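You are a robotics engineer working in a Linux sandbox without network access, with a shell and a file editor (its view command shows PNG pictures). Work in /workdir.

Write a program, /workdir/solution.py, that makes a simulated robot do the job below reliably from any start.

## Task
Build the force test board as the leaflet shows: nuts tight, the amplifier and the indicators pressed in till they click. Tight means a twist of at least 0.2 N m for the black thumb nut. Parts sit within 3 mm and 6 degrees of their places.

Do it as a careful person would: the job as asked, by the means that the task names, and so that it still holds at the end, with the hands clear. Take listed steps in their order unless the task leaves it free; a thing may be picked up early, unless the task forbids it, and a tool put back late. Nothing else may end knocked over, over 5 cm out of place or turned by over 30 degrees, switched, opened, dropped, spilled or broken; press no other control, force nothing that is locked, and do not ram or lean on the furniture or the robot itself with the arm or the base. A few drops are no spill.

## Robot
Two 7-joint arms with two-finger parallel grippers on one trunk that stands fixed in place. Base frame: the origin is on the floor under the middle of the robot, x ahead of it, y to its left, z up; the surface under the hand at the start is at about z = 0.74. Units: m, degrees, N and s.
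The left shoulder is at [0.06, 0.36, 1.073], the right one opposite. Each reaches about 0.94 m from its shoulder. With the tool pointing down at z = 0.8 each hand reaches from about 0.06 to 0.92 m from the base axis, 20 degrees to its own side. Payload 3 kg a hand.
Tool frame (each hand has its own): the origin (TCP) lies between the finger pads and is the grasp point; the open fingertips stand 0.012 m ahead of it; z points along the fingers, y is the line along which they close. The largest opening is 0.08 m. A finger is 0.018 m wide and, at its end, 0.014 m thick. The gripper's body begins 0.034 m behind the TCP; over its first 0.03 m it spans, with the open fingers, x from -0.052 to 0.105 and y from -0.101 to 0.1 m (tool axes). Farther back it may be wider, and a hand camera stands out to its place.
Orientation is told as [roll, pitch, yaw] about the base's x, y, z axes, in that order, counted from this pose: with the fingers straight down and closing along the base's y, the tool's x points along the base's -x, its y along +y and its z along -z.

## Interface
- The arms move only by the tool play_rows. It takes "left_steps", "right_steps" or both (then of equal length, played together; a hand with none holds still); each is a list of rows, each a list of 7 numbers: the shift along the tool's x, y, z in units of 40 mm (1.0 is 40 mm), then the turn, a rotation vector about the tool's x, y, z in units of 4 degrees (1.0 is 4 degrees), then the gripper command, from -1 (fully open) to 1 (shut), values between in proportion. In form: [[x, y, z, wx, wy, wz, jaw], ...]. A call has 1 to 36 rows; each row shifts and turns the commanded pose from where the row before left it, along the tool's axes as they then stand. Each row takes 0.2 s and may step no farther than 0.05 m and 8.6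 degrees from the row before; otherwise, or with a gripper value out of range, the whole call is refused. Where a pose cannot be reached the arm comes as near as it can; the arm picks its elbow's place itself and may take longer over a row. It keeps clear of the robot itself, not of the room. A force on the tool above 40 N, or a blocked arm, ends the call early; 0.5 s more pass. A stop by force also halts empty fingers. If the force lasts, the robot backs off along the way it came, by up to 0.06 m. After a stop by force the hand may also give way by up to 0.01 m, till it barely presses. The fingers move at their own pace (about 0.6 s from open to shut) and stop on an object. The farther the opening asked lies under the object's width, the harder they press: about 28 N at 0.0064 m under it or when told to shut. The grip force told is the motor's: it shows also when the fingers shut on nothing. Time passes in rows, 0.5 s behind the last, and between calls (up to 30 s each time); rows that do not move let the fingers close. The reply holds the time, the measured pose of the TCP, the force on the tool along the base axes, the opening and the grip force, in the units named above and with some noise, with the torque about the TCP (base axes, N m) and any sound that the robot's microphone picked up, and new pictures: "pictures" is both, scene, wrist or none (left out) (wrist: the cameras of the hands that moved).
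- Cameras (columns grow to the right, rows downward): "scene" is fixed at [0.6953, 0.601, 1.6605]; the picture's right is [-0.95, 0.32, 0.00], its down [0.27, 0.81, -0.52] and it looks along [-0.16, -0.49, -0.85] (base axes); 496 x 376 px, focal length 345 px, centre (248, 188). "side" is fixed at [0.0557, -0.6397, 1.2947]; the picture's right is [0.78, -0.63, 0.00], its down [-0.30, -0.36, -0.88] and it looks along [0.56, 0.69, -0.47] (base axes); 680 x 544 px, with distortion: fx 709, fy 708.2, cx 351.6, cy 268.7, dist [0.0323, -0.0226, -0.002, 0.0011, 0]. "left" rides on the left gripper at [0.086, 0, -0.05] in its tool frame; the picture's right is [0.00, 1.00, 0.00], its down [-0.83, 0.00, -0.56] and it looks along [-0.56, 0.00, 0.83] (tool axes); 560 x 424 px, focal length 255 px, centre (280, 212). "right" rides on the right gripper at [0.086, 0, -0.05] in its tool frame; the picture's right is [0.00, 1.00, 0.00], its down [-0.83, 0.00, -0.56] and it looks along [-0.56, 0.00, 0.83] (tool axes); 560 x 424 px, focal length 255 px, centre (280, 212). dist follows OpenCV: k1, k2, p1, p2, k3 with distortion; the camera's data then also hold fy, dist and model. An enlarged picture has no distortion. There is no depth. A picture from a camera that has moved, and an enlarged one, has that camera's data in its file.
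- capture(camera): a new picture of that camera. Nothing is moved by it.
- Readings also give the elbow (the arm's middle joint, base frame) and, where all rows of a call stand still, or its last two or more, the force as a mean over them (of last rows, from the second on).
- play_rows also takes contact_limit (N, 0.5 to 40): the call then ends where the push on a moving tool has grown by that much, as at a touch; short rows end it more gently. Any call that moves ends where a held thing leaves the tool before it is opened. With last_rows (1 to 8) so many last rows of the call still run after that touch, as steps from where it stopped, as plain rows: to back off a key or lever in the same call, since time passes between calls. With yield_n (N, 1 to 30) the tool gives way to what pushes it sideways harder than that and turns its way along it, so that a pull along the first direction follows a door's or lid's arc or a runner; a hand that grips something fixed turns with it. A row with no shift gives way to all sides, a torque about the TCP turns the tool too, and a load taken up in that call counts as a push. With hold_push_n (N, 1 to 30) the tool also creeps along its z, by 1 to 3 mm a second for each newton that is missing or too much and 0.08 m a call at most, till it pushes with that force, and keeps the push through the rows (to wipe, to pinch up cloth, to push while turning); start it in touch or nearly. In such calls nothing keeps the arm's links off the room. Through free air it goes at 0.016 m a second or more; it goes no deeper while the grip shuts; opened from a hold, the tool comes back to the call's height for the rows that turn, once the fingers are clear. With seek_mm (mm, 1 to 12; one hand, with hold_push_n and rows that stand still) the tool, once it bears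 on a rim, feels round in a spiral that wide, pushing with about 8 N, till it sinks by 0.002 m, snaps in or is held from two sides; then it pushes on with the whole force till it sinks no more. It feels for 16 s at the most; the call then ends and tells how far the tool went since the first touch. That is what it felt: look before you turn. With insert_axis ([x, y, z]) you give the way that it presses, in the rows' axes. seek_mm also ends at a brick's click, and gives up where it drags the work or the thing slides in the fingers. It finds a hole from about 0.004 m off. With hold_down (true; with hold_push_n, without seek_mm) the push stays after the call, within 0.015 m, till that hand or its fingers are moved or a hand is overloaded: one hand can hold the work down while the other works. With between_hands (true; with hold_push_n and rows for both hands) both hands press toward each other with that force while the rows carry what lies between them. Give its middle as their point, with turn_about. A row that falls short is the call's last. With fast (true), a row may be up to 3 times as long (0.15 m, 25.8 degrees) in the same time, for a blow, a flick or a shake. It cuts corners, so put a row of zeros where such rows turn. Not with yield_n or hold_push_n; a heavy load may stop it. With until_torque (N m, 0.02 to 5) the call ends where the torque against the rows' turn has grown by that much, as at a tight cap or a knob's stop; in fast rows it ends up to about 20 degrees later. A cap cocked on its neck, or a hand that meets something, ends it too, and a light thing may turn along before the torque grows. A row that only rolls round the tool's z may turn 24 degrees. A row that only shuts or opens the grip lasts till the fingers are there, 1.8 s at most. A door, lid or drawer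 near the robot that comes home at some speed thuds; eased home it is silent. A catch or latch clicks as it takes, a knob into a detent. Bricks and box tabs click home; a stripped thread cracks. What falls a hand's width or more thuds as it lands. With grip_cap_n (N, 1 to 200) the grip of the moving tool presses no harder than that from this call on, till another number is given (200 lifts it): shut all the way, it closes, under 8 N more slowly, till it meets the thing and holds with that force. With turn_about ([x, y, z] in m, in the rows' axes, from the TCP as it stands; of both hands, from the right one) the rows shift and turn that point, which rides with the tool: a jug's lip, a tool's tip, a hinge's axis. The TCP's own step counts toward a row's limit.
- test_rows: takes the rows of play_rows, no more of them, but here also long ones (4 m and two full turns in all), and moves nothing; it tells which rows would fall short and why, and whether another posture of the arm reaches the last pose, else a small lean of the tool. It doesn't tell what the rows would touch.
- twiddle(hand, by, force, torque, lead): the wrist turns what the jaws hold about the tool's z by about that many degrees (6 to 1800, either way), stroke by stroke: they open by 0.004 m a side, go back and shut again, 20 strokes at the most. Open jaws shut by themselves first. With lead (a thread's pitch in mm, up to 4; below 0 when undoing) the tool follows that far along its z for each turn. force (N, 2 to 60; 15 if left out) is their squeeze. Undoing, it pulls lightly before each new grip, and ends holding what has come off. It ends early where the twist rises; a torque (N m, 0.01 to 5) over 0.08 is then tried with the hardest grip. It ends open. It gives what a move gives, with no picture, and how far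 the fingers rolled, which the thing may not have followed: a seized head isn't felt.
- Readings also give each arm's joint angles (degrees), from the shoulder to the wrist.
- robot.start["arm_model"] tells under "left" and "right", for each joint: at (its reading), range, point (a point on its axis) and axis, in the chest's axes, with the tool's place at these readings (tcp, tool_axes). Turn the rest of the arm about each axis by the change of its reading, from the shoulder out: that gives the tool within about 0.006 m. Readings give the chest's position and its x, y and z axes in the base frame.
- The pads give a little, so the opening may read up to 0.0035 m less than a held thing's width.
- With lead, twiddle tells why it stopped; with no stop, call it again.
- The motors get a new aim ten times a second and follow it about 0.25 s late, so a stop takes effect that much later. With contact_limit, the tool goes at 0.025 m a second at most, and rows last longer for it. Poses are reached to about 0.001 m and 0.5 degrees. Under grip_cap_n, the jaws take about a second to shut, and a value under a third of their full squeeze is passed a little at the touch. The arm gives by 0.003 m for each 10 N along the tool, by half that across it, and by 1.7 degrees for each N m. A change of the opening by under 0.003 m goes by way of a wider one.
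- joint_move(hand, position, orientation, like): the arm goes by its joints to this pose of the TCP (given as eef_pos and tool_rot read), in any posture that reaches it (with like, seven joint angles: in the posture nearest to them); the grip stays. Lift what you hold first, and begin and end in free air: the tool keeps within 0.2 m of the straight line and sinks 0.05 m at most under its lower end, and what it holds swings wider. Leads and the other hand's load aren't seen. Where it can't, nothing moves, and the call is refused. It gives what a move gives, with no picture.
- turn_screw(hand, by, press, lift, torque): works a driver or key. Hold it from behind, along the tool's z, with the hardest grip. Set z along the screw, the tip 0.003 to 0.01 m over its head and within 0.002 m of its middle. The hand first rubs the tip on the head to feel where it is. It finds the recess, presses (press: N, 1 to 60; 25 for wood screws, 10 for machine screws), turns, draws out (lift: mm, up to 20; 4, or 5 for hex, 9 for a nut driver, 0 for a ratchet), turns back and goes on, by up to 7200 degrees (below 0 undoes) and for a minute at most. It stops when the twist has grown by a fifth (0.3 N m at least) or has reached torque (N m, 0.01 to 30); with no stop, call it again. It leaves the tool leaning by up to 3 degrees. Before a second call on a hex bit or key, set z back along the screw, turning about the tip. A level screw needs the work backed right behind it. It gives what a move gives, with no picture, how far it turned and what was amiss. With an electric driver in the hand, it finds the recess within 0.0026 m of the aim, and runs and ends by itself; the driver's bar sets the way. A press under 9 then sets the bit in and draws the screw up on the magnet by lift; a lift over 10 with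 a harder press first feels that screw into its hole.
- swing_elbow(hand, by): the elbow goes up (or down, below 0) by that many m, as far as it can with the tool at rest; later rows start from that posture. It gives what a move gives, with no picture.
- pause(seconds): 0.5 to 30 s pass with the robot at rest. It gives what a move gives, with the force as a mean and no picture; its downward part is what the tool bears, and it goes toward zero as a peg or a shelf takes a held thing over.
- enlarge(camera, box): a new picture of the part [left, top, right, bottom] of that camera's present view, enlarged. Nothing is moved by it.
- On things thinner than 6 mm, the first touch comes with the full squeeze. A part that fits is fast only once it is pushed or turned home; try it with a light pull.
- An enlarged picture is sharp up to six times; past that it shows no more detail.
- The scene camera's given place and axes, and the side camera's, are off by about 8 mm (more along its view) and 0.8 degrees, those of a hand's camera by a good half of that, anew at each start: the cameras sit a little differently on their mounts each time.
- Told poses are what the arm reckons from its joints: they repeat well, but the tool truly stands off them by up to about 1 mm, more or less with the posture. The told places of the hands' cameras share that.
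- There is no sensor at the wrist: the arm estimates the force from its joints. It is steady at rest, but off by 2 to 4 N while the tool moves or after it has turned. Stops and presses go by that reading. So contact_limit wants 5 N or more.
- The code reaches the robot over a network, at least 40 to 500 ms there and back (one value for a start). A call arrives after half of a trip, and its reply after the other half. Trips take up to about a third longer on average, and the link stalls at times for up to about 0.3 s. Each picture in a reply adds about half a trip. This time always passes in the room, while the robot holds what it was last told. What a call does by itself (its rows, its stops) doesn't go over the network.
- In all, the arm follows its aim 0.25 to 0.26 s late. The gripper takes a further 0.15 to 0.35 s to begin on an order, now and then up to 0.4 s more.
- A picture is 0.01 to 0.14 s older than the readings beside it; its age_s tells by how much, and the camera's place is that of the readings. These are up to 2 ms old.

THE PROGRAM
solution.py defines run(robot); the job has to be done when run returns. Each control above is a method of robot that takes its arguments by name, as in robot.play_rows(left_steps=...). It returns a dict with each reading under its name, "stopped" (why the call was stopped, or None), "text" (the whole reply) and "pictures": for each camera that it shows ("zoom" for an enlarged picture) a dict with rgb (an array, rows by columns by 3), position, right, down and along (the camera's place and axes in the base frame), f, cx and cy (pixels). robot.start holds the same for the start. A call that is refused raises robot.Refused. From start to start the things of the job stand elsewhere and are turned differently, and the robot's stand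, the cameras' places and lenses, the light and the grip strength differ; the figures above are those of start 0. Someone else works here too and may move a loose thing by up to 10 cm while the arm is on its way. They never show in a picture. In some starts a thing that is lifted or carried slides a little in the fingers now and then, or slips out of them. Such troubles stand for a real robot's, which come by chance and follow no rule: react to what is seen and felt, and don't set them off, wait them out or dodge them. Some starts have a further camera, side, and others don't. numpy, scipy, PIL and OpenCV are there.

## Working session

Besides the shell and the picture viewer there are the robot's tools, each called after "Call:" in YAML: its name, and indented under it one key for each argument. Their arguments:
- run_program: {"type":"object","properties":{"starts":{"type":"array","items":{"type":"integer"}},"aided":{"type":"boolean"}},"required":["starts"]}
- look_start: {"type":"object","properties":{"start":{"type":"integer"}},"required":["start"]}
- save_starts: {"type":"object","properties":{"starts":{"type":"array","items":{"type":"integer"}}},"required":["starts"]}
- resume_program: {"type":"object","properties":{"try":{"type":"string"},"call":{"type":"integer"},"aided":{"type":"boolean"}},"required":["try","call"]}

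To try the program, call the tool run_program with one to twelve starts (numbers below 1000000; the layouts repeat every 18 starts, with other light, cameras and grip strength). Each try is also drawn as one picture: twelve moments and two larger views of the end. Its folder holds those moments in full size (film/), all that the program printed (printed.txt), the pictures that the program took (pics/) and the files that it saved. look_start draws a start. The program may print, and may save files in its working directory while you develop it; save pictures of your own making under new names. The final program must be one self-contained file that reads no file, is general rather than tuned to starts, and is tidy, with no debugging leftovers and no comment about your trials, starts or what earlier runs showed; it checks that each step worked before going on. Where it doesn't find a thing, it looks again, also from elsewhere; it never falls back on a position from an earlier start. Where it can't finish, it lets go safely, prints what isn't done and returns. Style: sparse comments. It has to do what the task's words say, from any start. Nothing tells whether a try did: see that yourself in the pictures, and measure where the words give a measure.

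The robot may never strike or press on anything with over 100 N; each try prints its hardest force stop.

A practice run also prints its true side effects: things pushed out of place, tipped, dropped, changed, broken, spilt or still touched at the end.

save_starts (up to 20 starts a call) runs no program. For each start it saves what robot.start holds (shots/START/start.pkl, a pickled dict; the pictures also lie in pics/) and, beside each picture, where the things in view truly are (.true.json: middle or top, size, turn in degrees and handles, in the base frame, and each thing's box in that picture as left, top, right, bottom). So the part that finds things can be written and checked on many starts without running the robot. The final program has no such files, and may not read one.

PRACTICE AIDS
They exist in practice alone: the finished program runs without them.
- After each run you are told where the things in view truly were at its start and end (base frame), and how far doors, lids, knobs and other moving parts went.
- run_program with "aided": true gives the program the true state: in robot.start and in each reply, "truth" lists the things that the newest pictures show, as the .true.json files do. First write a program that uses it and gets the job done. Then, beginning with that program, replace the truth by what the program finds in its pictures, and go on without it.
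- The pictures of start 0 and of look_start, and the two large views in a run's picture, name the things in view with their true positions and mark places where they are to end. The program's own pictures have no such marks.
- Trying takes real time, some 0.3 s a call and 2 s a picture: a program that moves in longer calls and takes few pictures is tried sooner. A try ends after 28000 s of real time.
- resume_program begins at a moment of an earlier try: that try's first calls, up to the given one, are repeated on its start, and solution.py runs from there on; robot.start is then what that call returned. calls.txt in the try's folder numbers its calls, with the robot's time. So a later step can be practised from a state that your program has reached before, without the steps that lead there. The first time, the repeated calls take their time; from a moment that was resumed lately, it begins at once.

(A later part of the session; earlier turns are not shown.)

```bash
cd /workdir && cat src/d_*.py src/e_*.py
```

```text
# ---------------------------------------------------------------- the kit and the room round it

class Kind:
    """A kind of part; all in mm.

    The fingers hold it on its band of heights, across one of its widths (by the tool's yaw). Over the base its middle
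    first meets the board at the height touch, may be let go at entry, and ends at seat, after so much thread.
    """

    def __init__(self, name, shape, tint, band, widths, places, touch, entry, seat, thread=0.0, turns=24, flips=False):
        self.name, self.shape, self.tint, self.band, self.widths = name, shape, tint, band, widths
        self.seats = [at(x, y, seat) for x, y in places]
        self.touch, self.entry, self.thread = (touch - seat) * MM, (entry - seat) * MM, thread * MM
        self.round, self.flips = turns > 2, flips
        self.radius, self.top = float(norm(shape.points).max()), float(shape.points[:, 2].max())
        spins = np.array([turn(EY, flip) @ turn(UP, 360 / turns * k)
                          for flip in (0, 180)[:1 + flips] for k in range(turns)])
        self.likenesses = Pose(np.zeros((len(spins), 3)), spins)


AMPLIFIER = Kind("amplifier", AMPLIFIER_SHAPE, "green", (-4, 12), {90: 29.5, 0: 51.5}, [(0, 0)], 22, 19, 15.5, turns=2)
DAMPER = Kind("rubber damper", DAMPER_SHAPE, "black", (-4.5, 4.5), {0: 38}, STUDS, 67.5, 52, 6.5, flips=True)
CELL = Kind("load cell", CELL_SHAPE, "blue", (-7.5, 7.5), {0: 34}, STUDS, 70.5, 54, 19.5, flips=True)
SPACER = Kind("brass spacer", SPACER_SHAPE, "brass", (-4.1, 4.1), {0: 24}, STUDS, 67, 52, 32, flips=True)
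PANEL = Kind("panel", PANEL_SHAPE, None, (-4, 4), {90: 55, -90: 55}, [(0, 0)], 66.5, 44, 40.5, turns=1)
NUT = Kind("thumb nut", NUT_SHAPE, "black", (-2.6, 6.6), {0: 27.4}, STUDS, 69.5, 61, 51.5, thread=7.5)
GREEN_LAMP = Kind("green indicator", LAMP_SHAPE, "green", (-3.5, 6), {0: 14}, LAMP_HOLES[:1], 55.5, 52.5, 48)
RED_LAMP = Kind("red indicator", LAMP_SHAPE, "red", (-3.5, 6), {0: 14}, LAMP_HOLES[1:], 55.5, 52.5, 48)
SMALL_KINDS = AMPLIFIER, DAMPER, CELL, SPACER, NUT, GREEN_LAMP, RED_LAMP


def tinted_like(kind):
    return [other for other in (*SMALL_KINDS, PANEL) if other.tint == kind.tint]


class Part(namedtuple("Part", "kind pose score")):
    @property
    def points(self):
        return self.pose.map(self.kind.shape.points)


TABLE_LEVEL, TRAY_LEVEL = -20.5, -10.5
PANEL_REST = at(125, 0, 5.5)
LEAFLET_LEAN = turn(EY, 28.5)
VOXEL, VOXELS = 5 * MM, (130, 281, 60)


def slab(x, y, half_x, half_y, top):
    return np.array([(x + a * half_x, y + b * half_y, top) for a in (-1, 1) for b in (-1, 1)]) * MM


def post(x, y, radius, top):
    return (spokes(12) * radius + vec(x, y, top)) * MM


TRAY_SOLIDS = [slab(45, 0, 130, 389, TRAY_LEVEL), slab(-10, -193.5, 12, 26, -2.5), slab(0, 0, 15, 133, 0),
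               *(slab(0, y, 48, 10, 0) for y in (-100, 100)),
               *(slab(125, y, 27, 10, 1.5) for y in (-68, 68)),
               *(post(104.3, -174.4 - 42.6 * k, 10, -0.5) for k in range(5)),
               *(post(-10, y, 3, -5) for y in (-338, -273.5)),
               *(post(x, y, 3, -5) for x in (-5, 100.5) for y in (190, 265, 335))]
BASE_SOLIDS = [slab(0, 0, 40, 125, 1.5), slab(0, 0, 12, 26, 9.5), *(post(x, y, 4, 62.5) for x, y in STUDS)]


def fences(tray, reach):
    """Walls at both ends of the tray, that far (mm) from its middle."""
    return [tray.map(slab(0, sign * (reach + 150), 450, 150, 230)) for sign in (-1, 1)]


def leaflet_solids(foot):
    steps = np.arange(0, 340, 3)
    return [foot.map(slab(x + 100, 0, 100, 211, z + 2))
            for x, z in zip(steps * LEAFLET_LEAN[0, 2], (steps + 3) * LEAFLET_LEAN[2, 2])]


def skin(x, y, z, spacing):
    """Points on the faces of the box with these ranges (mm)."""
    axes = [np.linspace(*span, int(np.ceil(abs(span[1] - span[0]) / spacing)) + 1) for span in (x, y, z)]
    grid = np.stack(np.meshgrid(*axes, indexing="ij"), -1)
    outside = np.ones(grid.shape[:3], bool)
    outside[1:-1, 1:-1, 1:-1] = False
    return grid[outside] * MM


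def finger_points(inner, outer):
    """The room that the fingers sweep between two openings."""
    a, b = inner / 2 / MM, outer / 2 / MM
    one = np.vstack([skin((-9, 9), (a, b + 14.5), (-5.5, 12), 6), skin((-10.5, 10.5), (a + 8, b + 26), (-34, -5.5), 8)])
    return np.vstack([one, one * vec(1, -1, 1)])


PALM_POINTS = skin((-15, 15), (-102, 102), (-40, -34), 14)
BODY_POINTS = np.vstack([PALM_POINTS, skin((-20, 20), (-102, 102), (-51, -50), 14),
                         skin((-27, 27), (-102, 102), (-112, -66), 18), skin((-53, -30), (-32, 32), (-83, -45), 14),
                         skin((28, 80), (-6, 6), (-95, -76), 14),
                         skin((-12, 12), (-12, 12), (-12, 12), 12) @ turn(EY, -34).T + vec(93, 0, -66) * MM,
                         *((spokes(18) * 48 - z * UP) * MM for z in range(112, 260, 18))])


class Clutter(namedtuple("Clutter", "corner tops distances")):
    """Tall things on a grid of cells: the top of each column, and each cell's distance from them."""

    def columns(self):
        return [slab(0, 0, 2.5, 2.5, 5) + vec(*(self.corner[:2] + VOXEL * cell), self.tops[tuple(cell)])
                for cell in np.argwhere(self.tops)]

    def distance(self, points):
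        cells = (np.reshape(points, (-1, 3)) - self.corner) / VOXEL
        inside = np.clip(cells, 0, np.array(self.distances.shape) - 1)
        found = ndimage.map_coordinates(self.distances, inside.T, order=1) + 0.7 * VOXEL * norm(cells - inside)
        return found.reshape(points.shape[:-1])

    def brushed(self):
        """The same if a light touch may sway the things by a few degrees."""
        return self._replace(distances=self.distances + np.radians(3.5) * VOXEL * np.arange(VOXELS[2]))


class Terrain:
    """The heights of things round the board, on a millimetre grid; clutter adds things with room under them."""

    def __init__(self, corner, height, clutter=None):
        self.corner, self.height, self.clutter, self.widened = corner, height, clutter, {}

    @staticmethod
    def table(board):
        return Terrain(board.p[:2] - vec(0.45, 0.7), np.full((900, 1400), board.p[2] + TABLE_LEVEL * MM, np.float32))

    def plus(self, solids, clutter=None):
        height = self.height.copy()
        for points in solids:
            cells = np.clip(np.rint((points[:, :2] - self.corner) / MM), 0, np.array(height.shape) - 1).astype(np.int32)
            (x0, y0), (x1, y1) = cells.min(0), cells.max(0) + 1
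            cover = np.zeros((x1 - x0, y1 - y0), np.float32)
            cv2.fillConvexPoly(cover, cv2.convexHull(np.int32(cells[:, ::-1] - (y0, x0))), float(points[:, 2].max()))
            np.maximum(height[x0:x1, y0:y1], cover, out=height[x0:x1, y0:y1])
        return Terrain(self.corner, height, clutter or self.clutter)

    def shaved(self):
        """The same with less of a margin round things, most so round the tall ones, which are known least well."""
        low, tall = (cv2.erode(self.height, np.ones((size, size), np.uint8)) for size in (3, 5))
        return Terrain(self.corner, np.where(low > low.min() + 0.1, tall, low) - 0.6 * MM,
                       self.clutter and self.clutter.brushed())

    def holds(self, place):
        """Whether that place lies in the part of the table that the hands work on."""
        return bool(np.all(np.abs(place[:2] - self.corner - vec(0.47, 0.7)) < vec(0.32, 0.56)))

    def above(self, points, margin=0):
        """How far the points lie over the highest thing within that margin (mm) of them."""
        if margin not in self.widened:
            self.widened[margin] = cv2.dilate(self.height, np.ones((2 * margin + 1,) * 2, np.uint8))
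        x, y = (np.clip(((points[..., k] - self.corner[k]) / MM + 0.5).astype(np.int32), 0, self.height.shape[k] - 1)
                for k in (0, 1))
        gap = points[..., 2] - self.widened[margin][x, y]
        return np.minimum(gap, self.clutter.distance(points) - margin * MM) if self.clutter else gap

    def gaps(self, poses, points, *margins):
        """For each margin and pose, the least height of these points of the tool over the terrain."""
        gaps = np.empty((len(margins), len(poses.p)))
        for first in range(0, len(poses.p), 200):
            placed = poses.take(slice(first, first + 200)).map(points)
            gaps[:, first:first + 200] = [self.above(placed, margin).min(1) for margin in margins]
        return gaps

    def crowding(self, poses, fingers):
        """0 for a hand with room round it, more where it is tight, infinite where it would touch."""
        cost = np.full(len(poses.p), np.inf)
        close, wide = self.gaps(poses, fingers, 2, 7) / MM
        free = np.flatnonzero(close > 1.8)
        body_close, body_wide = self.gaps(poses.take(free), BODY_POINTS, 7, 18) / MM
        tight = (0.6 * np.clip(3.5 - close[free], 0, 2) + 0.25 * np.clip(1.8 - wide[free], 0, 5)
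                 + 0.2 * np.clip(10 - body_close, 0, 8) + 0.05 * np.clip(12 - body_wide, 0, 25))
        cost[free] = np.where(body_close > 3, tight, np.inf)
        return cost

    def airy(self, poses, points):
        """Whether the tool, with these points beside its body, keeps well away from everything."""
        return self.gaps(poses, np.vstack([points, BODY_POINTS]), 18)[0] > 15 * MM

    def rest(self, shape, pose):
        """That pose, lowered or raised till the shape rests on the terrain."""
        return pose.shifted(UP * (0.3 * MM - self.above(pose.map(shape.points)).min()))

    def in_sight(self, eye, points):
        """The share of these points that nothing hides from the eye."""
        lines = points[:, None] + np.linspace(0.03, 1, 100)[:, None] * (eye - points)[:, None]
        return float(np.mean(self.above(lines).min(1) > 0))

    def first_hit(self, eye, ray, lift):
        """Where a ray comes down to that height over the terrain."""
        points = eye + np.arange(0.05, 0.8, 2 * MM)[:, None] * ray
        return points[np.argmax(self.above(points) < lift)]


# ---------------------------------------------------------------- finding the parts

LEAFLET_PRINT = np.array([(0, -215, 12), (0, 215, 12), (0, 215, 345), (0, -215, 345)]) * MM
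OPEN_FINGERS = finger_points(0.08, 0.08)
PIN_POINTS = np.array([(x, y, z) for x, y in PINS for z in (-7, -9, -11)]) * MM
LEAST_TINT = {"red": 0.25, "green": 0.25, "brass": 0.15, "blue": 0.02, "black": 0.4}


def colour_cast(views, corners):
    """A camera's gains for red, green and blue, from the darkest view of a white face."""
    white = min((np.median(view.rgb[outline(view, corners)], 0) for view in views), key=max)
    return white / white.mean()


def tint_mask(view, tint, strict=False):
    r, g, b = cv2.split(np.log(np.float32(cv2.GaussianBlur(view.rgb, (0, 0), 0.8) / view.cast) + 12))
    red, blue = r - g, b - (r + g) / 2
    if tint == "black":
        light = (r + g + b) / 3
        dark = (light < np.percentile(light[::4, ::4], 75) - (0.9 if strict else 0.35)) & (np.hypot(red, blue) < 0.3)
        if strict:
            dark &= cv2.morphologyEx(light, cv2.MORPH_BLACKHAT, np.ones((51, 51), np.uint8)) > 0.3
        return dark
    return {"red": red > 0.5, "green": (red < -0.27) & (blue < 0.16),
            "brass": (blue < -0.43) & (np.abs(red - 0.17) < 0.25), "blue": blue > 0.33}[tint]


def outline(view, *clouds, grow=0):
    """The pixels that these convex clouds of points cover."""
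    mask = np.zeros(view.rgb.shape[:2], np.uint8)
    for points in clouds:
        pixels = np.clip(view.project(points), -5000, 5000)
        cv2.fillConvexPoly(mask, cv2.convexHull(np.int32(np.rint(pixels))), 1)
    return cv2.dilate(mask, np.ones((2 * grow + 1,) * 2, np.uint8)) > 0


def own_fingers(view):
    return outline(view, *np.split(view.tool.map(OPEN_FINGERS), 2), view.tool.map(PALM_POINTS), grow=4)


def large_patches(mask):
    _, labels, stats, _ = cv2.connectedComponentsWithStats(np.uint8(mask))
    return mask & (stats[:, cv2.CC_STAT_AREA] > 2600)[labels]


def shows(view, mask, points):
    """Whether the points fall on the picture, and on the mask."""
    pixels = np.rint(view.project(points))
    inside = view.inside(pixels)
    u, v = np.moveaxis(np.where(inside[..., None], pixels, 0).astype(np.int32), -1, 0)
    return inside, inside & mask[v, u]


def find_leaflet(views, tray):
    """The middle of the foot of the leaflet, which leans behind the tray."""
    guesses = [tray @ at(x, y, TABLE_LEVEL, turn(UP, yaw) @ LEAFLET_LEAN)
               for x in range(195, 260, 8) for y in range(-110, 111, 10) for yaw in range(-6, 7, 4)]
    best = fit(LEAFLET_SHAPE, views, guesses, stiffness((30, 30, 0.5), (0.3, 0.3, 5)), fine=1.0)[0]
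    if best.score < 0.5:
        raise Trouble("the leaflet doesn't show")
    return Pose(best.pose.p, best.pose.R @ LEAFLET_LEAN.T)


def coloured_things(view, tray):
    """The large patches whose tint is neither the table's nor the tray's."""
    r, g, b = cv2.split(np.log(cv2.GaussianBlur(np.float32(view.rgb / view.cast), (0, 0), 1.5) + 12))
    tint = np.dstack([r - g, b - (r + g) / 2])
    tint -= np.median(tint[norm(tint) < np.percentile(norm(tint), 40)], 0)
    return large_patches(norm(tint) > np.where(outline(view, tray.map(TRAY_SOLIDS[0]), grow=3), 0.27, 0.09))


def find_clutter(views, tray):
    """The things that stand beyond the tray's ends: the cells that no view shows to be empty."""
    corner = tray.p + vec(-350, -700, TABLE_LEVEL) * MM
    points = corner + VOXEL * np.moveaxis(np.indices(VOXELS), 0, -1)
    _, y, z = np.moveaxis(np.abs(points - tray.p), -1, 0)
    taken, votes = y > 0.4, 2 * ((y > 0.58) & (z < 0.23))
    for view in views:
        seen, coloured = shows(view, coloured_things(view, tray), points[taken])
        hidden = shows(view, own_fingers(view), points[taken])[1]
        votes[taken] += coloured
        taken[taken] = coloured | hidden | ~seen
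    taken &= votes > 1
    taken = ndimage.binary_propagation(taken & (z < 0.02), np.ones((3, 3, 3)), taken)
    outside, inside = (np.maximum(ndimage.distance_transform_edt(cells) - 0.5, 0) for cells in (~taken, taken))
    return Clutter(corner, np.where(taken, points[..., 2], 0).max(2), np.float32(VOXEL * (outside - inside)))


def sightings(view, tint, ground, leaflet):
    """Places where the view shows a patch of that tint, with the patches' sizes."""
    mask = tint_mask(view, tint, strict=True) & ~own_fingers(view)
    mask &= ~outline(view, leaflet.map(LEAFLET_PRINT @ LEAFLET_LEAN.T))
    if tint == "black":
        share = cv2.GaussianBlur(np.float32(mask), (0, 0), 5)
        mask = (share > 0.5) & (share > cv2.dilate(share, np.ones((15, 15), np.uint8)) - 0.08)
    else:
        mask &= ~large_patches(mask)
    _, _, stats, centres = cv2.connectedComponentsWithStats(np.uint8(mask))
    for area, centre in zip(stats[1:, cv2.CC_STAT_AREA], centres[1:]):
        ray = view.rays(centre)
        place = ground.first_hit(view.eye.p, ray, 8 * MM)
        if area >= 10 and view.inside(centre, 6) and ground.holds(place):
            yield place + (tint == "blue") * 12 * MM * square_to(ray, UP), np.sqrt(area) / view.scale(place)


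def guesses(kind, pose):
    if kind is PANEL:
        return jostled(pose, 4, 2, 40)
    tilts = [rotation(way * np.radians(tilt)) for tilt in range(0, 91 if kind.flips else 181, 30)
             for way in spokes(max(1, round(11 * np.sin(np.radians(tilt)))))]
    if kind.round:
        return [Pose(pose.p + 0.45 * kind.radius * way, R) for R in tilts for way in (*spokes(5), 0 * UP)]
    return [Pose(pose.p, R @ turn(UP, yaw)) for R in tilts for yaw in range(0, 180, 22)]


def jostled(pose, shift, spin, count):
    """The pose and some others round it, about that many mm and degrees off."""
    steps = np.random.default_rng(0).normal(size=(count, 2, 3))
    return [pose] + [Pose(pose.p + shift * MM * a, rotation(np.radians(spin) * b) @ pose.R) for a, b in steps]


def squared(kind, pose):
    """The same pose of a round part with its y axis level."""
    return pose @ at(0, 0, 0, turn(UP, heading(pose.R[2]))) if kind.round else pose


def levelled(pose):
    """The nearest pose with one of the axes upright."""
    k = np.argmax(np.abs(pose.R[2]))
    return Pose(pose.p, rotation(swing(pose.R[:, k] * np.sign(pose.R[2, k]), UP)) @ pose.R)


def has_tint(kind, views, pose):
    masks = ((tint_mask(view, kind.tint), outline(view, pose.map(kind.shape.points))) for view in views)
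    return kind is PANEL or any((tinted & covered).sum() > LEAST_TINT[kind.tint] * covered.sum()
                                for tinted, covered in masks)


def turned_over(views, pose):
    """The amplifier's pose with its box turned over if its pins show on the other face, else None."""
    def evidence(pose):
        return sum(int(shows(view, tint_mask(view, tint), pose.map(PIN_POINTS))[1].sum()) * sign
                   for view in views if (view.eye.p - pose.p) @ pose.axis < 0
                   for tint, sign in (("brass", 2), ("green", -1)))

    twin = pose @ at(0, 0, 7.5, turn(EY, 180))
    return twin if evidence(twin) > evidence(pose) + 2 else None


def recognise(kind, views, near, ground):
    """The likeliest pose of such a part lying near that one; its score is 0 if the tint is wrong."""
    def rating(found):
        points = found.pose.map(kind.shape.points)
        heights = ground.above(points) / MM
        if np.median(heights) < -1 or ground.above(points, 2).min() > 20 * MM:
            return 0.0
        return found.score - 0.025 * np.clip(abs(heights.min()) - 2, 0, 6)

    fits = fit(kind.shape, views, guesses(kind, near), stiffness(30, 90), fine=0.45)
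    again = [pose for found in fits[::2] for pose in jostled(found.pose, 1.2, 10, 6)]
    best = max(fits + fit(kind.shape, views, again, stiffness(30, 90), reach=2.5, fine=0.45), key=rating)
    pose = kind is AMPLIFIER and turned_over(views, best.pose) or squared(kind, best.pose)
    if angle_apart(levelled(pose).R, pose.R) < 12:
        level = fit(kind.shape, views, [levelled(pose)], stiffness(3, (0.01, 0.01, 5)), reach=2, fine=0.45)[0]
        if level.score > best.score - 0.15:
            resting = ground.rest(kind.shape, level.pose)
            pose = resting if norm(resting.p - level.pose.p) < 4 * MM else level.pose
    return Part(kind, pose, rating(best) * has_tint(kind, views, pose))


def held_pose(kind, view, expected):
    """The pose of a held part: as expected, slid down, or shifted and tipped; None if it doesn't show."""
    across = view.tool.R[:, 1]
    down = square_to(-UP, across)
    aside = np.cross(across, down)
    frame = np.column_stack([aside, across, down])
    pitches = [0] if kind.shape is LAMP_SHAPE else range(-36, 37, 12)
    slid = [expected.shifted(d * MM * down) for d in range(-4, 17, 2)]
    tipped = [Pose(pose.p + d * MM * aside, turn(across, pitch) @ pose.R)
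              for pose in slid[::2] for d in range(-12, 13, 4) for pitch in pitches]
    best = fit(kind.shape, [view], [expected], stiffness((0.7, 0.5, 1.5), (1, 2, 1), frame), reach=2)[0]
    for poses, leeway, good in ((slid, (0.7, 0.5, 2), 0.62), (tipped, (3, 0.5, 3), 0.5)):
        if best.score < good:
            other = fit(kind.shape, [view], poses, stiffness(leeway, (1, 2 + len(pitches), 1), frame), reach=2.5)[0]
            best = other if other.score > best.score + 0.1 else best
    return best.pose if best.score > 0.3 else None


def find_parts(views, ground, hollow, leaflet):
    """All that may be a loose part in these wide views, the likeliest first."""
    hidden, parts = [own_fingers(view) for view in views], []
    for tint in LEAST_TINT:
        seen = [found for view in views for found in sightings(view, tint, ground, leaflet)]
        while seen:
            near = [norm(place - seen[0][0]) < 16 * MM for place, _ in seen]
            place, size = (np.median(column, 0) for column in zip(*itertools.compress(seen, near)))
            seen = [found for found, taken in zip(seen, near) if not taken]
            good = [view for view, mask in zip(views, hidden) if np.subtract(*np.int8(shows(view, mask, place)))]
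            good = [view for view in good if hollow.in_sight(view.eye.p, place[None])] or good
            good = sorted(good, key=lambda view: -view.scale(place))[:4]
            kinds = [kind for kind in SMALL_KINDS
                     if kind.tint == tint and (tint != "green" or kind.round == (size < 24 * MM))]
            parts += [recognise(kind, good, Pose(place, np.eye(3)), ground) for kind in kinds if good]
    return distinct(part for part in parts if part.score > 0.25)


def distinct(parts):
    kept = []
    for part in sorted(parts, key=lambda part: -part.score):
        if all(norm(part.pose.p - other.pose.p) > 1.2 * min(part.kind.radius, other.kind.radius) for other in kept):
            kept.append(part)
    return kept
```

```bash
cd /workdir && cat src/f_*.py src/b_*.py
```

```text
# ---------------------------------------------------------------- planning

FINGER_GAP = 9 * MM
Grasps = namedtuple("Grasps", "poses widths costs")
Move = namedtuple("Move", "arm hold width source targets rough lift slide")


def tabled(rows):
    poses, widths, costs = zip(*rows)
    return Grasps(Pose.stack(poses), np.array(widths), np.array(costs))


@lru_cache
def grasps(kind):
    """The tool's poses in the part's frame at which the pads get a fair hold, on its band or from end to end."""
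    low, high = kind.band
    line = np.linspace(low - high, high - low, 40)[:, None] / 2 * UP
    slants = [37, 41, 45, 49, 53, 127, 131, 135, 139, 143]
    pitches = {wrap(sign * pitch) for pitch in (0, 10, 20, 30, 60, 75, 90, 105, 120, 150, 165, 180, *slants)
               for sign in (-1, 1) if pitch <= 90 or not kind.flips and kind is not PANEL}
    rows = []
    for (yaw, width), pitch in itertools.product(kind.widths.items(), sorted(pitches)):
        R = tool_axes(yaw, pitch)
        for x, z in itertools.product(range(-8, 9, 2) if abs(pitch) in slants else (-4, 0, 4), np.arange(3, 17, 1.5)):
            local = line @ R + vec(x, 0, z)
            bite = (high - low) * np.mean((np.abs(local[:, 0]) < 8) & (np.abs(local[:, 2] - 3.2) < 8))
            if bite > 3:
                cost = 0.4 * (min(high - low, 10) - min(bite, 10)) + 0.1 * abs(x) + 0.02 * abs(z - 6) + width / 50
                rows.append((Pose(((low + high) / 2 * UP - R @ vec(x, 0, z)) * MM, R), width * MM, cost))
    if kind.round:
        reach = 8.5 if kind.shape is LAMP_SHAPE else kind.widths[0] / 2 + 5
        for x, z, roll in itertools.product((-4, 0, 4), np.arange(reach, 3, -1.5), (-90, 90)):
            R = turn(EX, roll)
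            rows.append((Pose(-R @ vec(x, 0, z) * MM, R), np.ptp(kind.shape.points[:, 2]),
                         1.5 + 0.1 * abs(x) + 0.1 * z))
    return tabled(rows)


def rough_grasps(part):
    """Holds across any outline of the part as it lies; it may turn as the fingers shut."""
    rows = []
    for yaw, pitch, roll in itertools.product(range(0, 360, 10), range(-54, 55, 6), (-20, 0, 20)):
        R = part.pose.R.T @ tool_axes(yaw, pitch) @ turn(EX, roll)
        across = part.kind.shape.points @ R[:, 1]
        width = 3 * MM * np.ceil(np.ptp(across) / (3 * MM) - 0.3)
        for x, z in itertools.product((-5, 0, 5), (5, 10)) if width < 0.07 else ():
            centre = R @ vec(-x * MM, (across.max() + across.min()) / 2, -z * MM)
            rows.append((Pose(centre, R), width, 0.15 * (abs(x) + z) + 0.08 * width / MM))
    return tabled(rows)


def edge_grasps():
    """Holds across the panel that may be off its middle and askew."""
    choices = itertools.product(range(-60, 61, 15), range(-8, 9, 2), (-90, 90), np.arange(6, 13.1, 0.5))
    return tabled((at(0, y, 0, turn(EY, roll) @ tool_axes(yaw)) @ at(0, 0, -z), PANEL.widths[yaw] * MM,
                   abs(y) / 50 + abs(roll) / 3 + z) for y, roll, yaw, z in choices if z + abs(roll) / 2 <= 13)


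def alike(kind, poses):
    """All the poses in which such a part looks as in these."""
    both = Pose.stack(poses).take(np.s_[:, None]) @ kind.likenesses
    return Pose(both.p.reshape(-1, 3), both.R.reshape(-1, 3, 3))


def awkwardness(arms, terrain, poses, options):
    """For each arm, each of the part's poses and each grasp, what speaks against having the hand there."""
    tools = poses.take(np.s_[:, None]) @ options.poses
    costs = np.full((len(arms), *tools.p.shape[:2]), np.inf)
    for width in set(options.widths):
        chosen = (options.widths == width) & (tools.axis[..., 2] < -0.5) & (np.abs(tools.R[..., 2, 1]) < 0.55)
        strains = np.array([arm.strain(tools.take(chosen), terrain) for arm in arms])
        reached = np.isfinite(strains).any(0)
        chosen[chosen] = reached
        fingers = finger_points(width, width + FINGER_GAP)
        costs[:, chosen] = strains[:, reached] + terrain.crowding(tools.take(chosen), fingers)
    return costs + 2.5 * (1 + tools.axis[..., 2]) + 0.5 * tools.R[..., 2, 1] ** 2


def hub_of(tray):
    return tray.p - 0.05 * EX


def free_spots(terrain, tray):
    """Free ground on the table and on the tray, as near the robot's middle as may be."""
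    spots = []
    for x, level, ys in ((-160, TABLE_LEVEL, range(-330, 331, 30)),
                         (-50, TRAY_LEVEL, (*range(-350, -170, 15), *range(180, 360, 15)))):
        free = [spot for spot in tray.map([vec(x, y, level) * MM for y in ys]) if terrain.above(spot, 35) > -MM]
        spots += sorted(free, key=lambda spot: abs(spot[1]))[:1]
    return spots


def resting_places(kind, terrain, tray):
    """Poses in which a part can be laid down on the way, upright or on its side."""
    return [terrain.rest(kind.shape, Pose(spot, turn(UP, yaw) @ turn(EY, tilt)))
            for spot, tilt, yaw in itertools.product(free_spots(terrain, tray), (0, 90), range(0, 360, 30))
            if (not kind.flips and kind is not PANEL if tilt else yaw == 0 or not kind.round)]


def straight_up(tool):
    return 0.04 * square_to(UP, tool.R[:, 1])


def way_out(terrain, hollow, tool, fingers, hub):
    """A lift from that grasp and a slide toward the hub that bring the hand from under any overhang, or None."""
    steps = np.linspace(0.125, 1, 8)[:, None]
    for far, lean in itertools.product(np.arange(0, 0.17, 0.02), (0, 20, -20, 40, -40)):
        lift, slide = turn(tool.R[:, 1], lean) @ straight_up(tool), far * unit((hub - tool.p) * vec(1, 1, 0))
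        poses = Pose.stack([tool.shifted(by) for by in (*steps * lift, *lift + steps * slide)])
        if (np.isfinite(terrain.crowding(poses.take([-1]), fingers)).all()
                and np.isfinite(hollow.crowding(poses, fingers)).all()):
            return lift, slide
    return None


def plan_shift(arms, terrain, hollow, tray, part, shaves):
    """A way to take the part to free ground anyhow, or None; the margins may be shaved so many times for it."""
    if part.kind is PANEL:
        options, rest = edge_grasps(), tray @ PANEL_REST
        targets = [Pose(rest.p, turn(UP, yaw) @ rest.R) for yaw in (0, 180) if norm(part.pose.p - rest.p) > 0.02]
    else:
        options = rough_grasps(part)
        targets = [terrain.rest(part.kind.shape, Pose(spot, turn(UP, yaw) @ part.pose.R))
                   for spot in free_spots(terrain, tray)[:1] for yaw in (0, 90, 180, 270)]
    for _ in range(1 + shaves if targets else 0):
        total = awkwardness(arms, hollow, Pose.stack([part.pose]), options)[:, 0] + options.costs
        for a, g in zip(*np.unravel_index(np.argsort(total, None)[:200], total.shape)):
            hold, width = options.poses.take(g), options.widths[g]
            if np.isfinite(total[a, g] + arms[a].strain(Pose.stack(targets) @ hold, terrain).min()):
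                way = way_out(terrain, hollow, part.pose @ hold, finger_points(width, width + FINGER_GAP), hub_of(tray))
                if way:
                    return Move(arms[a], hold, width, part.pose, targets, True, *way)
        terrain, hollow = terrain.shaved(), hollow.shaved()
    return None


def has_room(arms, terrain, kind, goals):
    return np.isfinite(awkwardness(arms, terrain, alike(kind, goals), grasps(kind))).any()


def plan_move(arms, terrain, tray, part, goals):
    """The best way to bring the part to one of the goals, or else to a resting place on the way, or None."""
    kind, options = part.kind, grasps(part.kind)
    sources = alike(kind, [part.pose])
    picks = awkwardness(arms, terrain, sources, options)
    picks += np.array([0.5 * arm.parked + 0.15 * arm.travel_time(sources.take(np.s_[:, None]) @ options.poses)
                       for arm in arms])
    start = picks.min(1) + options.costs
    finish = awkwardness(arms, terrain, alike(kind, goals), options).min(1)
    total, targets = start + finish, goals
    if total.min() > 12 and np.isfinite(start.min() + finish.min()):
        places = resting_places(kind, terrain, tray)
        drops = [[place, terrain.rest(kind.shape, place @ at(0, 0, 0, turn(EY, 10)))][:1 + (place.axis[2] < 0.5)]
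                 for place in places]
        ups = [awkwardness(arms, terrain, alike(kind, [place]), options).min(1) + options.costs + 4 for place in places]
        downs = [awkwardness(arms, terrain, alike(kind, poses), options).min(1) for poses in drops]
        onward = [(up + finish).min() for up in ups]
        onward = [min(direct, *((up + down).min() + rest for down, rest in zip(downs, onward)))
                  for up, direct in zip(ups, onward)]
        for poses, down, rest in zip(drops, downs, onward):
            if (start + down).min() + rest < total.min():
                total, targets = start + down + rest, poses
    if not np.isfinite(total.min()):
        return None
    a, g = np.unravel_index(total.argmin(), total.shape)
    source, hold = sources.take(picks[a, :, g].argmin()), options.poses.take(g)
    return Move(arms[a], hold, options.widths[g], source, targets, False, straight_up(source @ hold), np.zeros(3))


def plan_release(move, terrain, kind, targets, most):
    """The held part's best pose on a target, the lift (at best up to most) that the hand needs, and which target."""
    parts = Pose.stack(targets) if move.rough else alike(kind, targets)
    tools, fingers = parts @ move.hold, finger_points(move.width, move.width + FINGER_GAP)
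    costs, lifts = np.full(len(tools.p), np.inf), np.zeros(len(tools.p))
    for lift in np.arange(most + 6 * MM, -1e-6, -MM):
        crowding = (terrain.crowding(tools.shifted(lift * UP), fingers)
                    + 2 * lift / most + 1.5 * max(lift - most, 0) / MM)
        lifts[crowding < costs + 0.3] = lift
        costs = np.minimum(costs, crowding)
    costs += (move.arm.strain(tools, terrain, limit=1.2) + 0.3 * move.arm.travel_time(tools)
              + 2.5 * (1 + tools.axis[:, 2]))
    best = np.argmin(costs)
    if not np.isfinite(costs[best]):
        raise Trouble(f"no room to let go of the {kind.name} as it is held")
    return parts.take(best), lifts[best], best * len(targets) // len(costs)


def plan_way(arm, terrain, goal, points, hub):
    """Corners of the shortest free way to the goal for the tool with these points; it may swerve toward the hub."""
    def corners(pose, z):
        raised = pose.at_height(max(z, pose.p[2]))
        return [[raised], [raised, raised.shifted(0.08 * unit((hub - pose.p) * vec(1, 1, 0)))]]

    low = min(arm.aim.p[2], goal.p[2])
    ways = [(z + 0.05 * len(out + back), out + back[::-1]) for z in np.arange(low, max(low, 1.1) + 0.01, 0.02)
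            for out in corners(arm.aim, z) for back in corners(goal, z)]
    free = []
    for _, way in sorted(ways, key=lambda entry: entry[0]):
        poses = Pose.stack([pose for a, b in zip(way, way[1:]) for pose in arm.between(a, b, 0.015, 6)])
        close, wide = terrain.gaps(poses, np.vstack([points, BODY_POINTS]), 7, 18)
        ends = np.minimum(norm((poses.p - arm.aim.p)[:, :2]), norm((poses.p - goal.p)[:, :2])) < 0.04
        if (close > 10 * MM).all() and ((wide > 15 * MM) | ends).all():
            if np.isfinite(arm.strain(poses, terrain)).all():
                return way + [goal]
            free.append(way)
    if not free:
        raise Trouble("no free way for the hand")
    return free[0] + [goal]


def viewpoints(arm, terrain, hollow, points, distance, count, turned=False):
    """Tool poses that show the points from several sides; turned ones also differ in how the hand is turned."""
    centre = points.mean(0)
    axes = np.array([tool_axes(yaw, pitch) for yaw in range(0, 360, 15) for pitch in range(-20, 41, 10)])
    spots = np.array(list(itertools.product(np.linspace(-0.7, 0.7, 7), (-0.5, -0.2, 0.08), [1])))
    rays = (unit(spots) @ CAMERA.R.T @ axes.swapaxes(1, 2)).reshape(-1, 3)
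    R, off_axis = np.repeat(axes, len(spots), 0), np.tile(norm(np.abs(spots[:, :2]) - (0.3, 0.15)), len(axes))
    for away in (distance, 1.25 * distance, 1.5 * distance):
        tools = Pose(centre - away * rays - R @ CAMERA.p, R)
        local = (tools @ CAMERA).inverse().map(points)
        pixels = PICTURE_SIZE / 2 + arm.focal * local[..., :2] / local[..., 2:]
        sight = centre - np.linspace(0.035, away, 20)[:, None] * rays[:, None]
        cost = arm.strain(tools, terrain) + 2 * off_axis ** 2 + ((angle(rays, -UP) - 33) / 18) ** 2
        good = np.flatnonzero(np.isfinite(cost) & ((pixels > 15) & (pixels < (545, 282))).all((1, 2))
                              & (hollow.above(sight, 7).min(1) > 0) & (tools.p[:, 2] < 1.08))
        good = good[terrain.airy(tools.take(good), OPEN_FINGERS)]
        if len(good) and angle(rays[good], rays[good].mean(0)).max() > 20:
            break
    if not len(good):
        raise Trouble("no place to look from")
    tools, rays, cost = tools.take(good), rays[good], cost[good]
    chosen = [np.argmin(cost + 0.4 * arm.travel_time(tools))]
    while len(chosen) < count:
        apart = np.min([angle(rays, rays[k]) for k in chosen], 0)
        twist = np.min([angle_apart(tools.R, tools.R[k]) + angle(tools.axis, tools.axis[k]) for k in chosen], 0)
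        chosen.append(np.argmin(cost + 0.3 * np.maximum(40 - apart, 0)
                                + (-0.05 if turned else 0.06) * np.minimum(twist, 110)))
    return [tools.take(k) for k in chosen]


# ---------------------------------------------------------------- shapes (given in mm)

def rim(radius, z, face, centre=(0, 0), hole=False, count=None):
    """A round edge of a flat face that looks up (1) or down (-1); with face 0, a line round a barrel."""
    out = spokes(count or int(12 + radius))
    flat = 0 * out + face * UP if face else out
    return out * radius + vec(*centre, z), np.cross(UP, out), flat, flat if hole else out


def barrel(radius, heights, centre=(0, 0), count=20):
    points = np.concatenate([spokes(count) * radius + vec(*centre, z) for z in heights])
    before, after = (np.tile(spokes(count, shift), (len(heights), 1)) for shift in (-0.5, 0.5))
    return points, 0 * points, before, after


def dome(radius, z, height, count=20):
    def ball(lift, shift):
        return np.concatenate([spokes(count, shift) * np.cos(a) + UP * np.sin(a)
                               for a in np.radians(np.arange(5) * 18 + 9 + lift)])
    size = vec(radius, radius, height)
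    points = np.tile(ball(0, 0) * size + z * UP, (2, 1))
    return (points, 0 * points, unit(np.concatenate([ball(0, -0.5), ball(-9, 0)]) / size),
            unit(np.concatenate([ball(0, 0.5), ball(9, 0)]) / size))


def block(half, z=0.0, spacing=5.0, top_only=False):
    rows = []
    for k, a, b in itertools.product(range(3), (-1, 1), (-1, 1)):
        along, u, v = np.roll(np.eye(3), -k, 0)
        if top_only and (a * u + b * v)[2] <= 0:
            continue
        count = max(1, int(2 * half[k] / spacing))
        for t in (np.arange(count) + 0.5) * 2 / count - 1:
            rows.append(((t * along + a * u + b * v) * half + z * UP, along, a * u, b * v))
    return tuple(np.array(column) for column in zip(*rows))


def strokes(face, *lines, count=6):
    """Straight edges that show from the side that face points to."""
    a, b = np.repeat(np.array(lines, float), count, 0).transpose(1, 0, 2)
    t = np.resize((np.arange(count) + 0.5) / count, len(a))[:, None]
    face = np.tile(face, (len(a), 1))
    return a + t * (b - a), unit(b - a), face, face


def washer(radius, half, bore):
    return (rim(radius, half, 1), rim(radius, -half, -1), barrel(radius, (-half / 2, half / 2)),
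            rim(bore, half, 1, hole=True), rim(bore, -half, -1, hole=True))


class Shape:
    """Short pieces of a thing's edges, each between two faces; plates hide what lies behind them."""

    def __init__(self, *groups, plates=()):
        points, self.along, self.before, self.after = (np.concatenate(column) for column in zip(*groups))
        self.points = points * MM
        self.smooth = ~self.along.any(1)
        self.bulge = unit(self.before + self.after) * self.smooth[:, None]
        self.plates = [(z * MM, vec(x, y) * MM, power) for z, x, y, power in plates]

    def visible(self, eyes):
        a, b = (eyes @ n.T > (n * self.points).sum(1) for n in (self.before, self.after))
        which, piece = np.nonzero(np.where(self.smooth, a != b, a | b))
        for z, half, power in self.plates:
            point = self.points[piece]
            sight = eyes[which] - point
            t = (z - point[:, 2]) / (sight[:, 2] + 1e-12)
            hit = (point[:, :2] + t[:, None] * sight[:, :2]) / half
            free = (t < 1e-4) | ((hit ** power).sum(1) > 1)
            which, piece = which[free], piece[free]
        return which, piece


STUDS = [(0, -95), (0, 95)]
LAMP_HOLES = [(-12, 0), (-12, 54), (12, 27), (12, -27), (-12, -54)]
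PINS = [(0, -15), (0, 15)]

OPEN_PADS_SHAPE = Shape(*(strokes(unit(CAMERA.p), [(9, 41 * s, 9.9), (9, 51 * s, 9.9)],
                                  [(-8.4, 41 * s, -5.2), (-8.4, 47 * s, -5.2)], [(9, 42 * s, -5.2), (9, 48 * s, -5.2)],
                                  [(9, 49.3 * s, -4), (9, 49.3 * s, 9)], [(-7.5, 48 * s, -5.2), (8, 48 * s, -5.2)])
                          for s in (-1, 1)))
PANEL_SHAPE = Shape(block((27.4, 119.9, 4), spacing=10),
                    *(rim(4.6, 4, 1, c, hole=True) for c in STUDS),
                    *(rim(4.05, 4, 1, c, hole=True) for c in LAMP_HOLES))
BASE_SHAPE = Shape(block((39.6, 124.7, 1), -1, spacing=10, top_only=True),
                   block((12, 26, 4), 4, spacing=4, top_only=True),
                   *(rim(3.6, 8, 1, c, hole=True, count=10) for c in PINS),
                   *(barrel(3.8, range(38, 60, 3), c) for c in STUDS))
DAMPER_SHAPE = Shape(*washer(18.9, 4.5, 4.5))
CELL_SHAPE = Shape(*washer(17, 7.5, 4.5), rim(17, 3.9, 0), rim(17, -3.9, 0))
SPACER_SHAPE = Shape(*washer(11.9, 4.1, 4.5))
NUT_SHAPE = Shape(rim(13.7, 6.65, 1), rim(13.7, -2.6, -1), barrel(13.7, (-0.5, 4.5)), rim(4.4, 6.65, 1, hole=True),
                  rim(9, -6.8, -1), barrel(9, [-5]), rim(4.4, -6.8, -1, hole=True), plates=[(-2.6, 13.7, 13.7, 2)])
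LAMP_SHAPE = Shape(dome(6.9, 6.4, 5), barrel(6.9, (-2.5, -0.5, 1.5, 3.5, 5.4)), rim(6.9, -3.5, -1),
                   barrel(3.6, (-9, -7, -5)), rim(2.4, -11, -1, count=10), plates=[(-3.5, 6.9, 6.9, 2)])
AMPLIFIER_SHAPE = Shape(block((14.4, 25.2, 8.75), 3.75, spacing=4),
                        *(barrel(2.8, (-10.5, -8.5, -6.5), c) for c in PINS),
                        *(rim(2.2, -12.5, -1, c, count=8) for c in PINS), plates=[(-5, 14.4, 25.2, 20)])
LEAFLET_SHAPE = Shape(strokes(-EX, [(0, -210, 4.5), (0, 210, 4.5)], *([(0, y, 4.5), (0, y, 120)] for y in (-210, 210)),
                              *([(0, -185, z), (0, -12, z)] for z in (19, 29.5, 69, 79)),
                              *([(0, y, 19), (0, y, 79)] for y in (-188, -8.5)), count=12),
                      *([a @ turn(EY, 90) for a in rim(9, 0, 1, (49.5, y))] for y in (-170.5, -31)))
```

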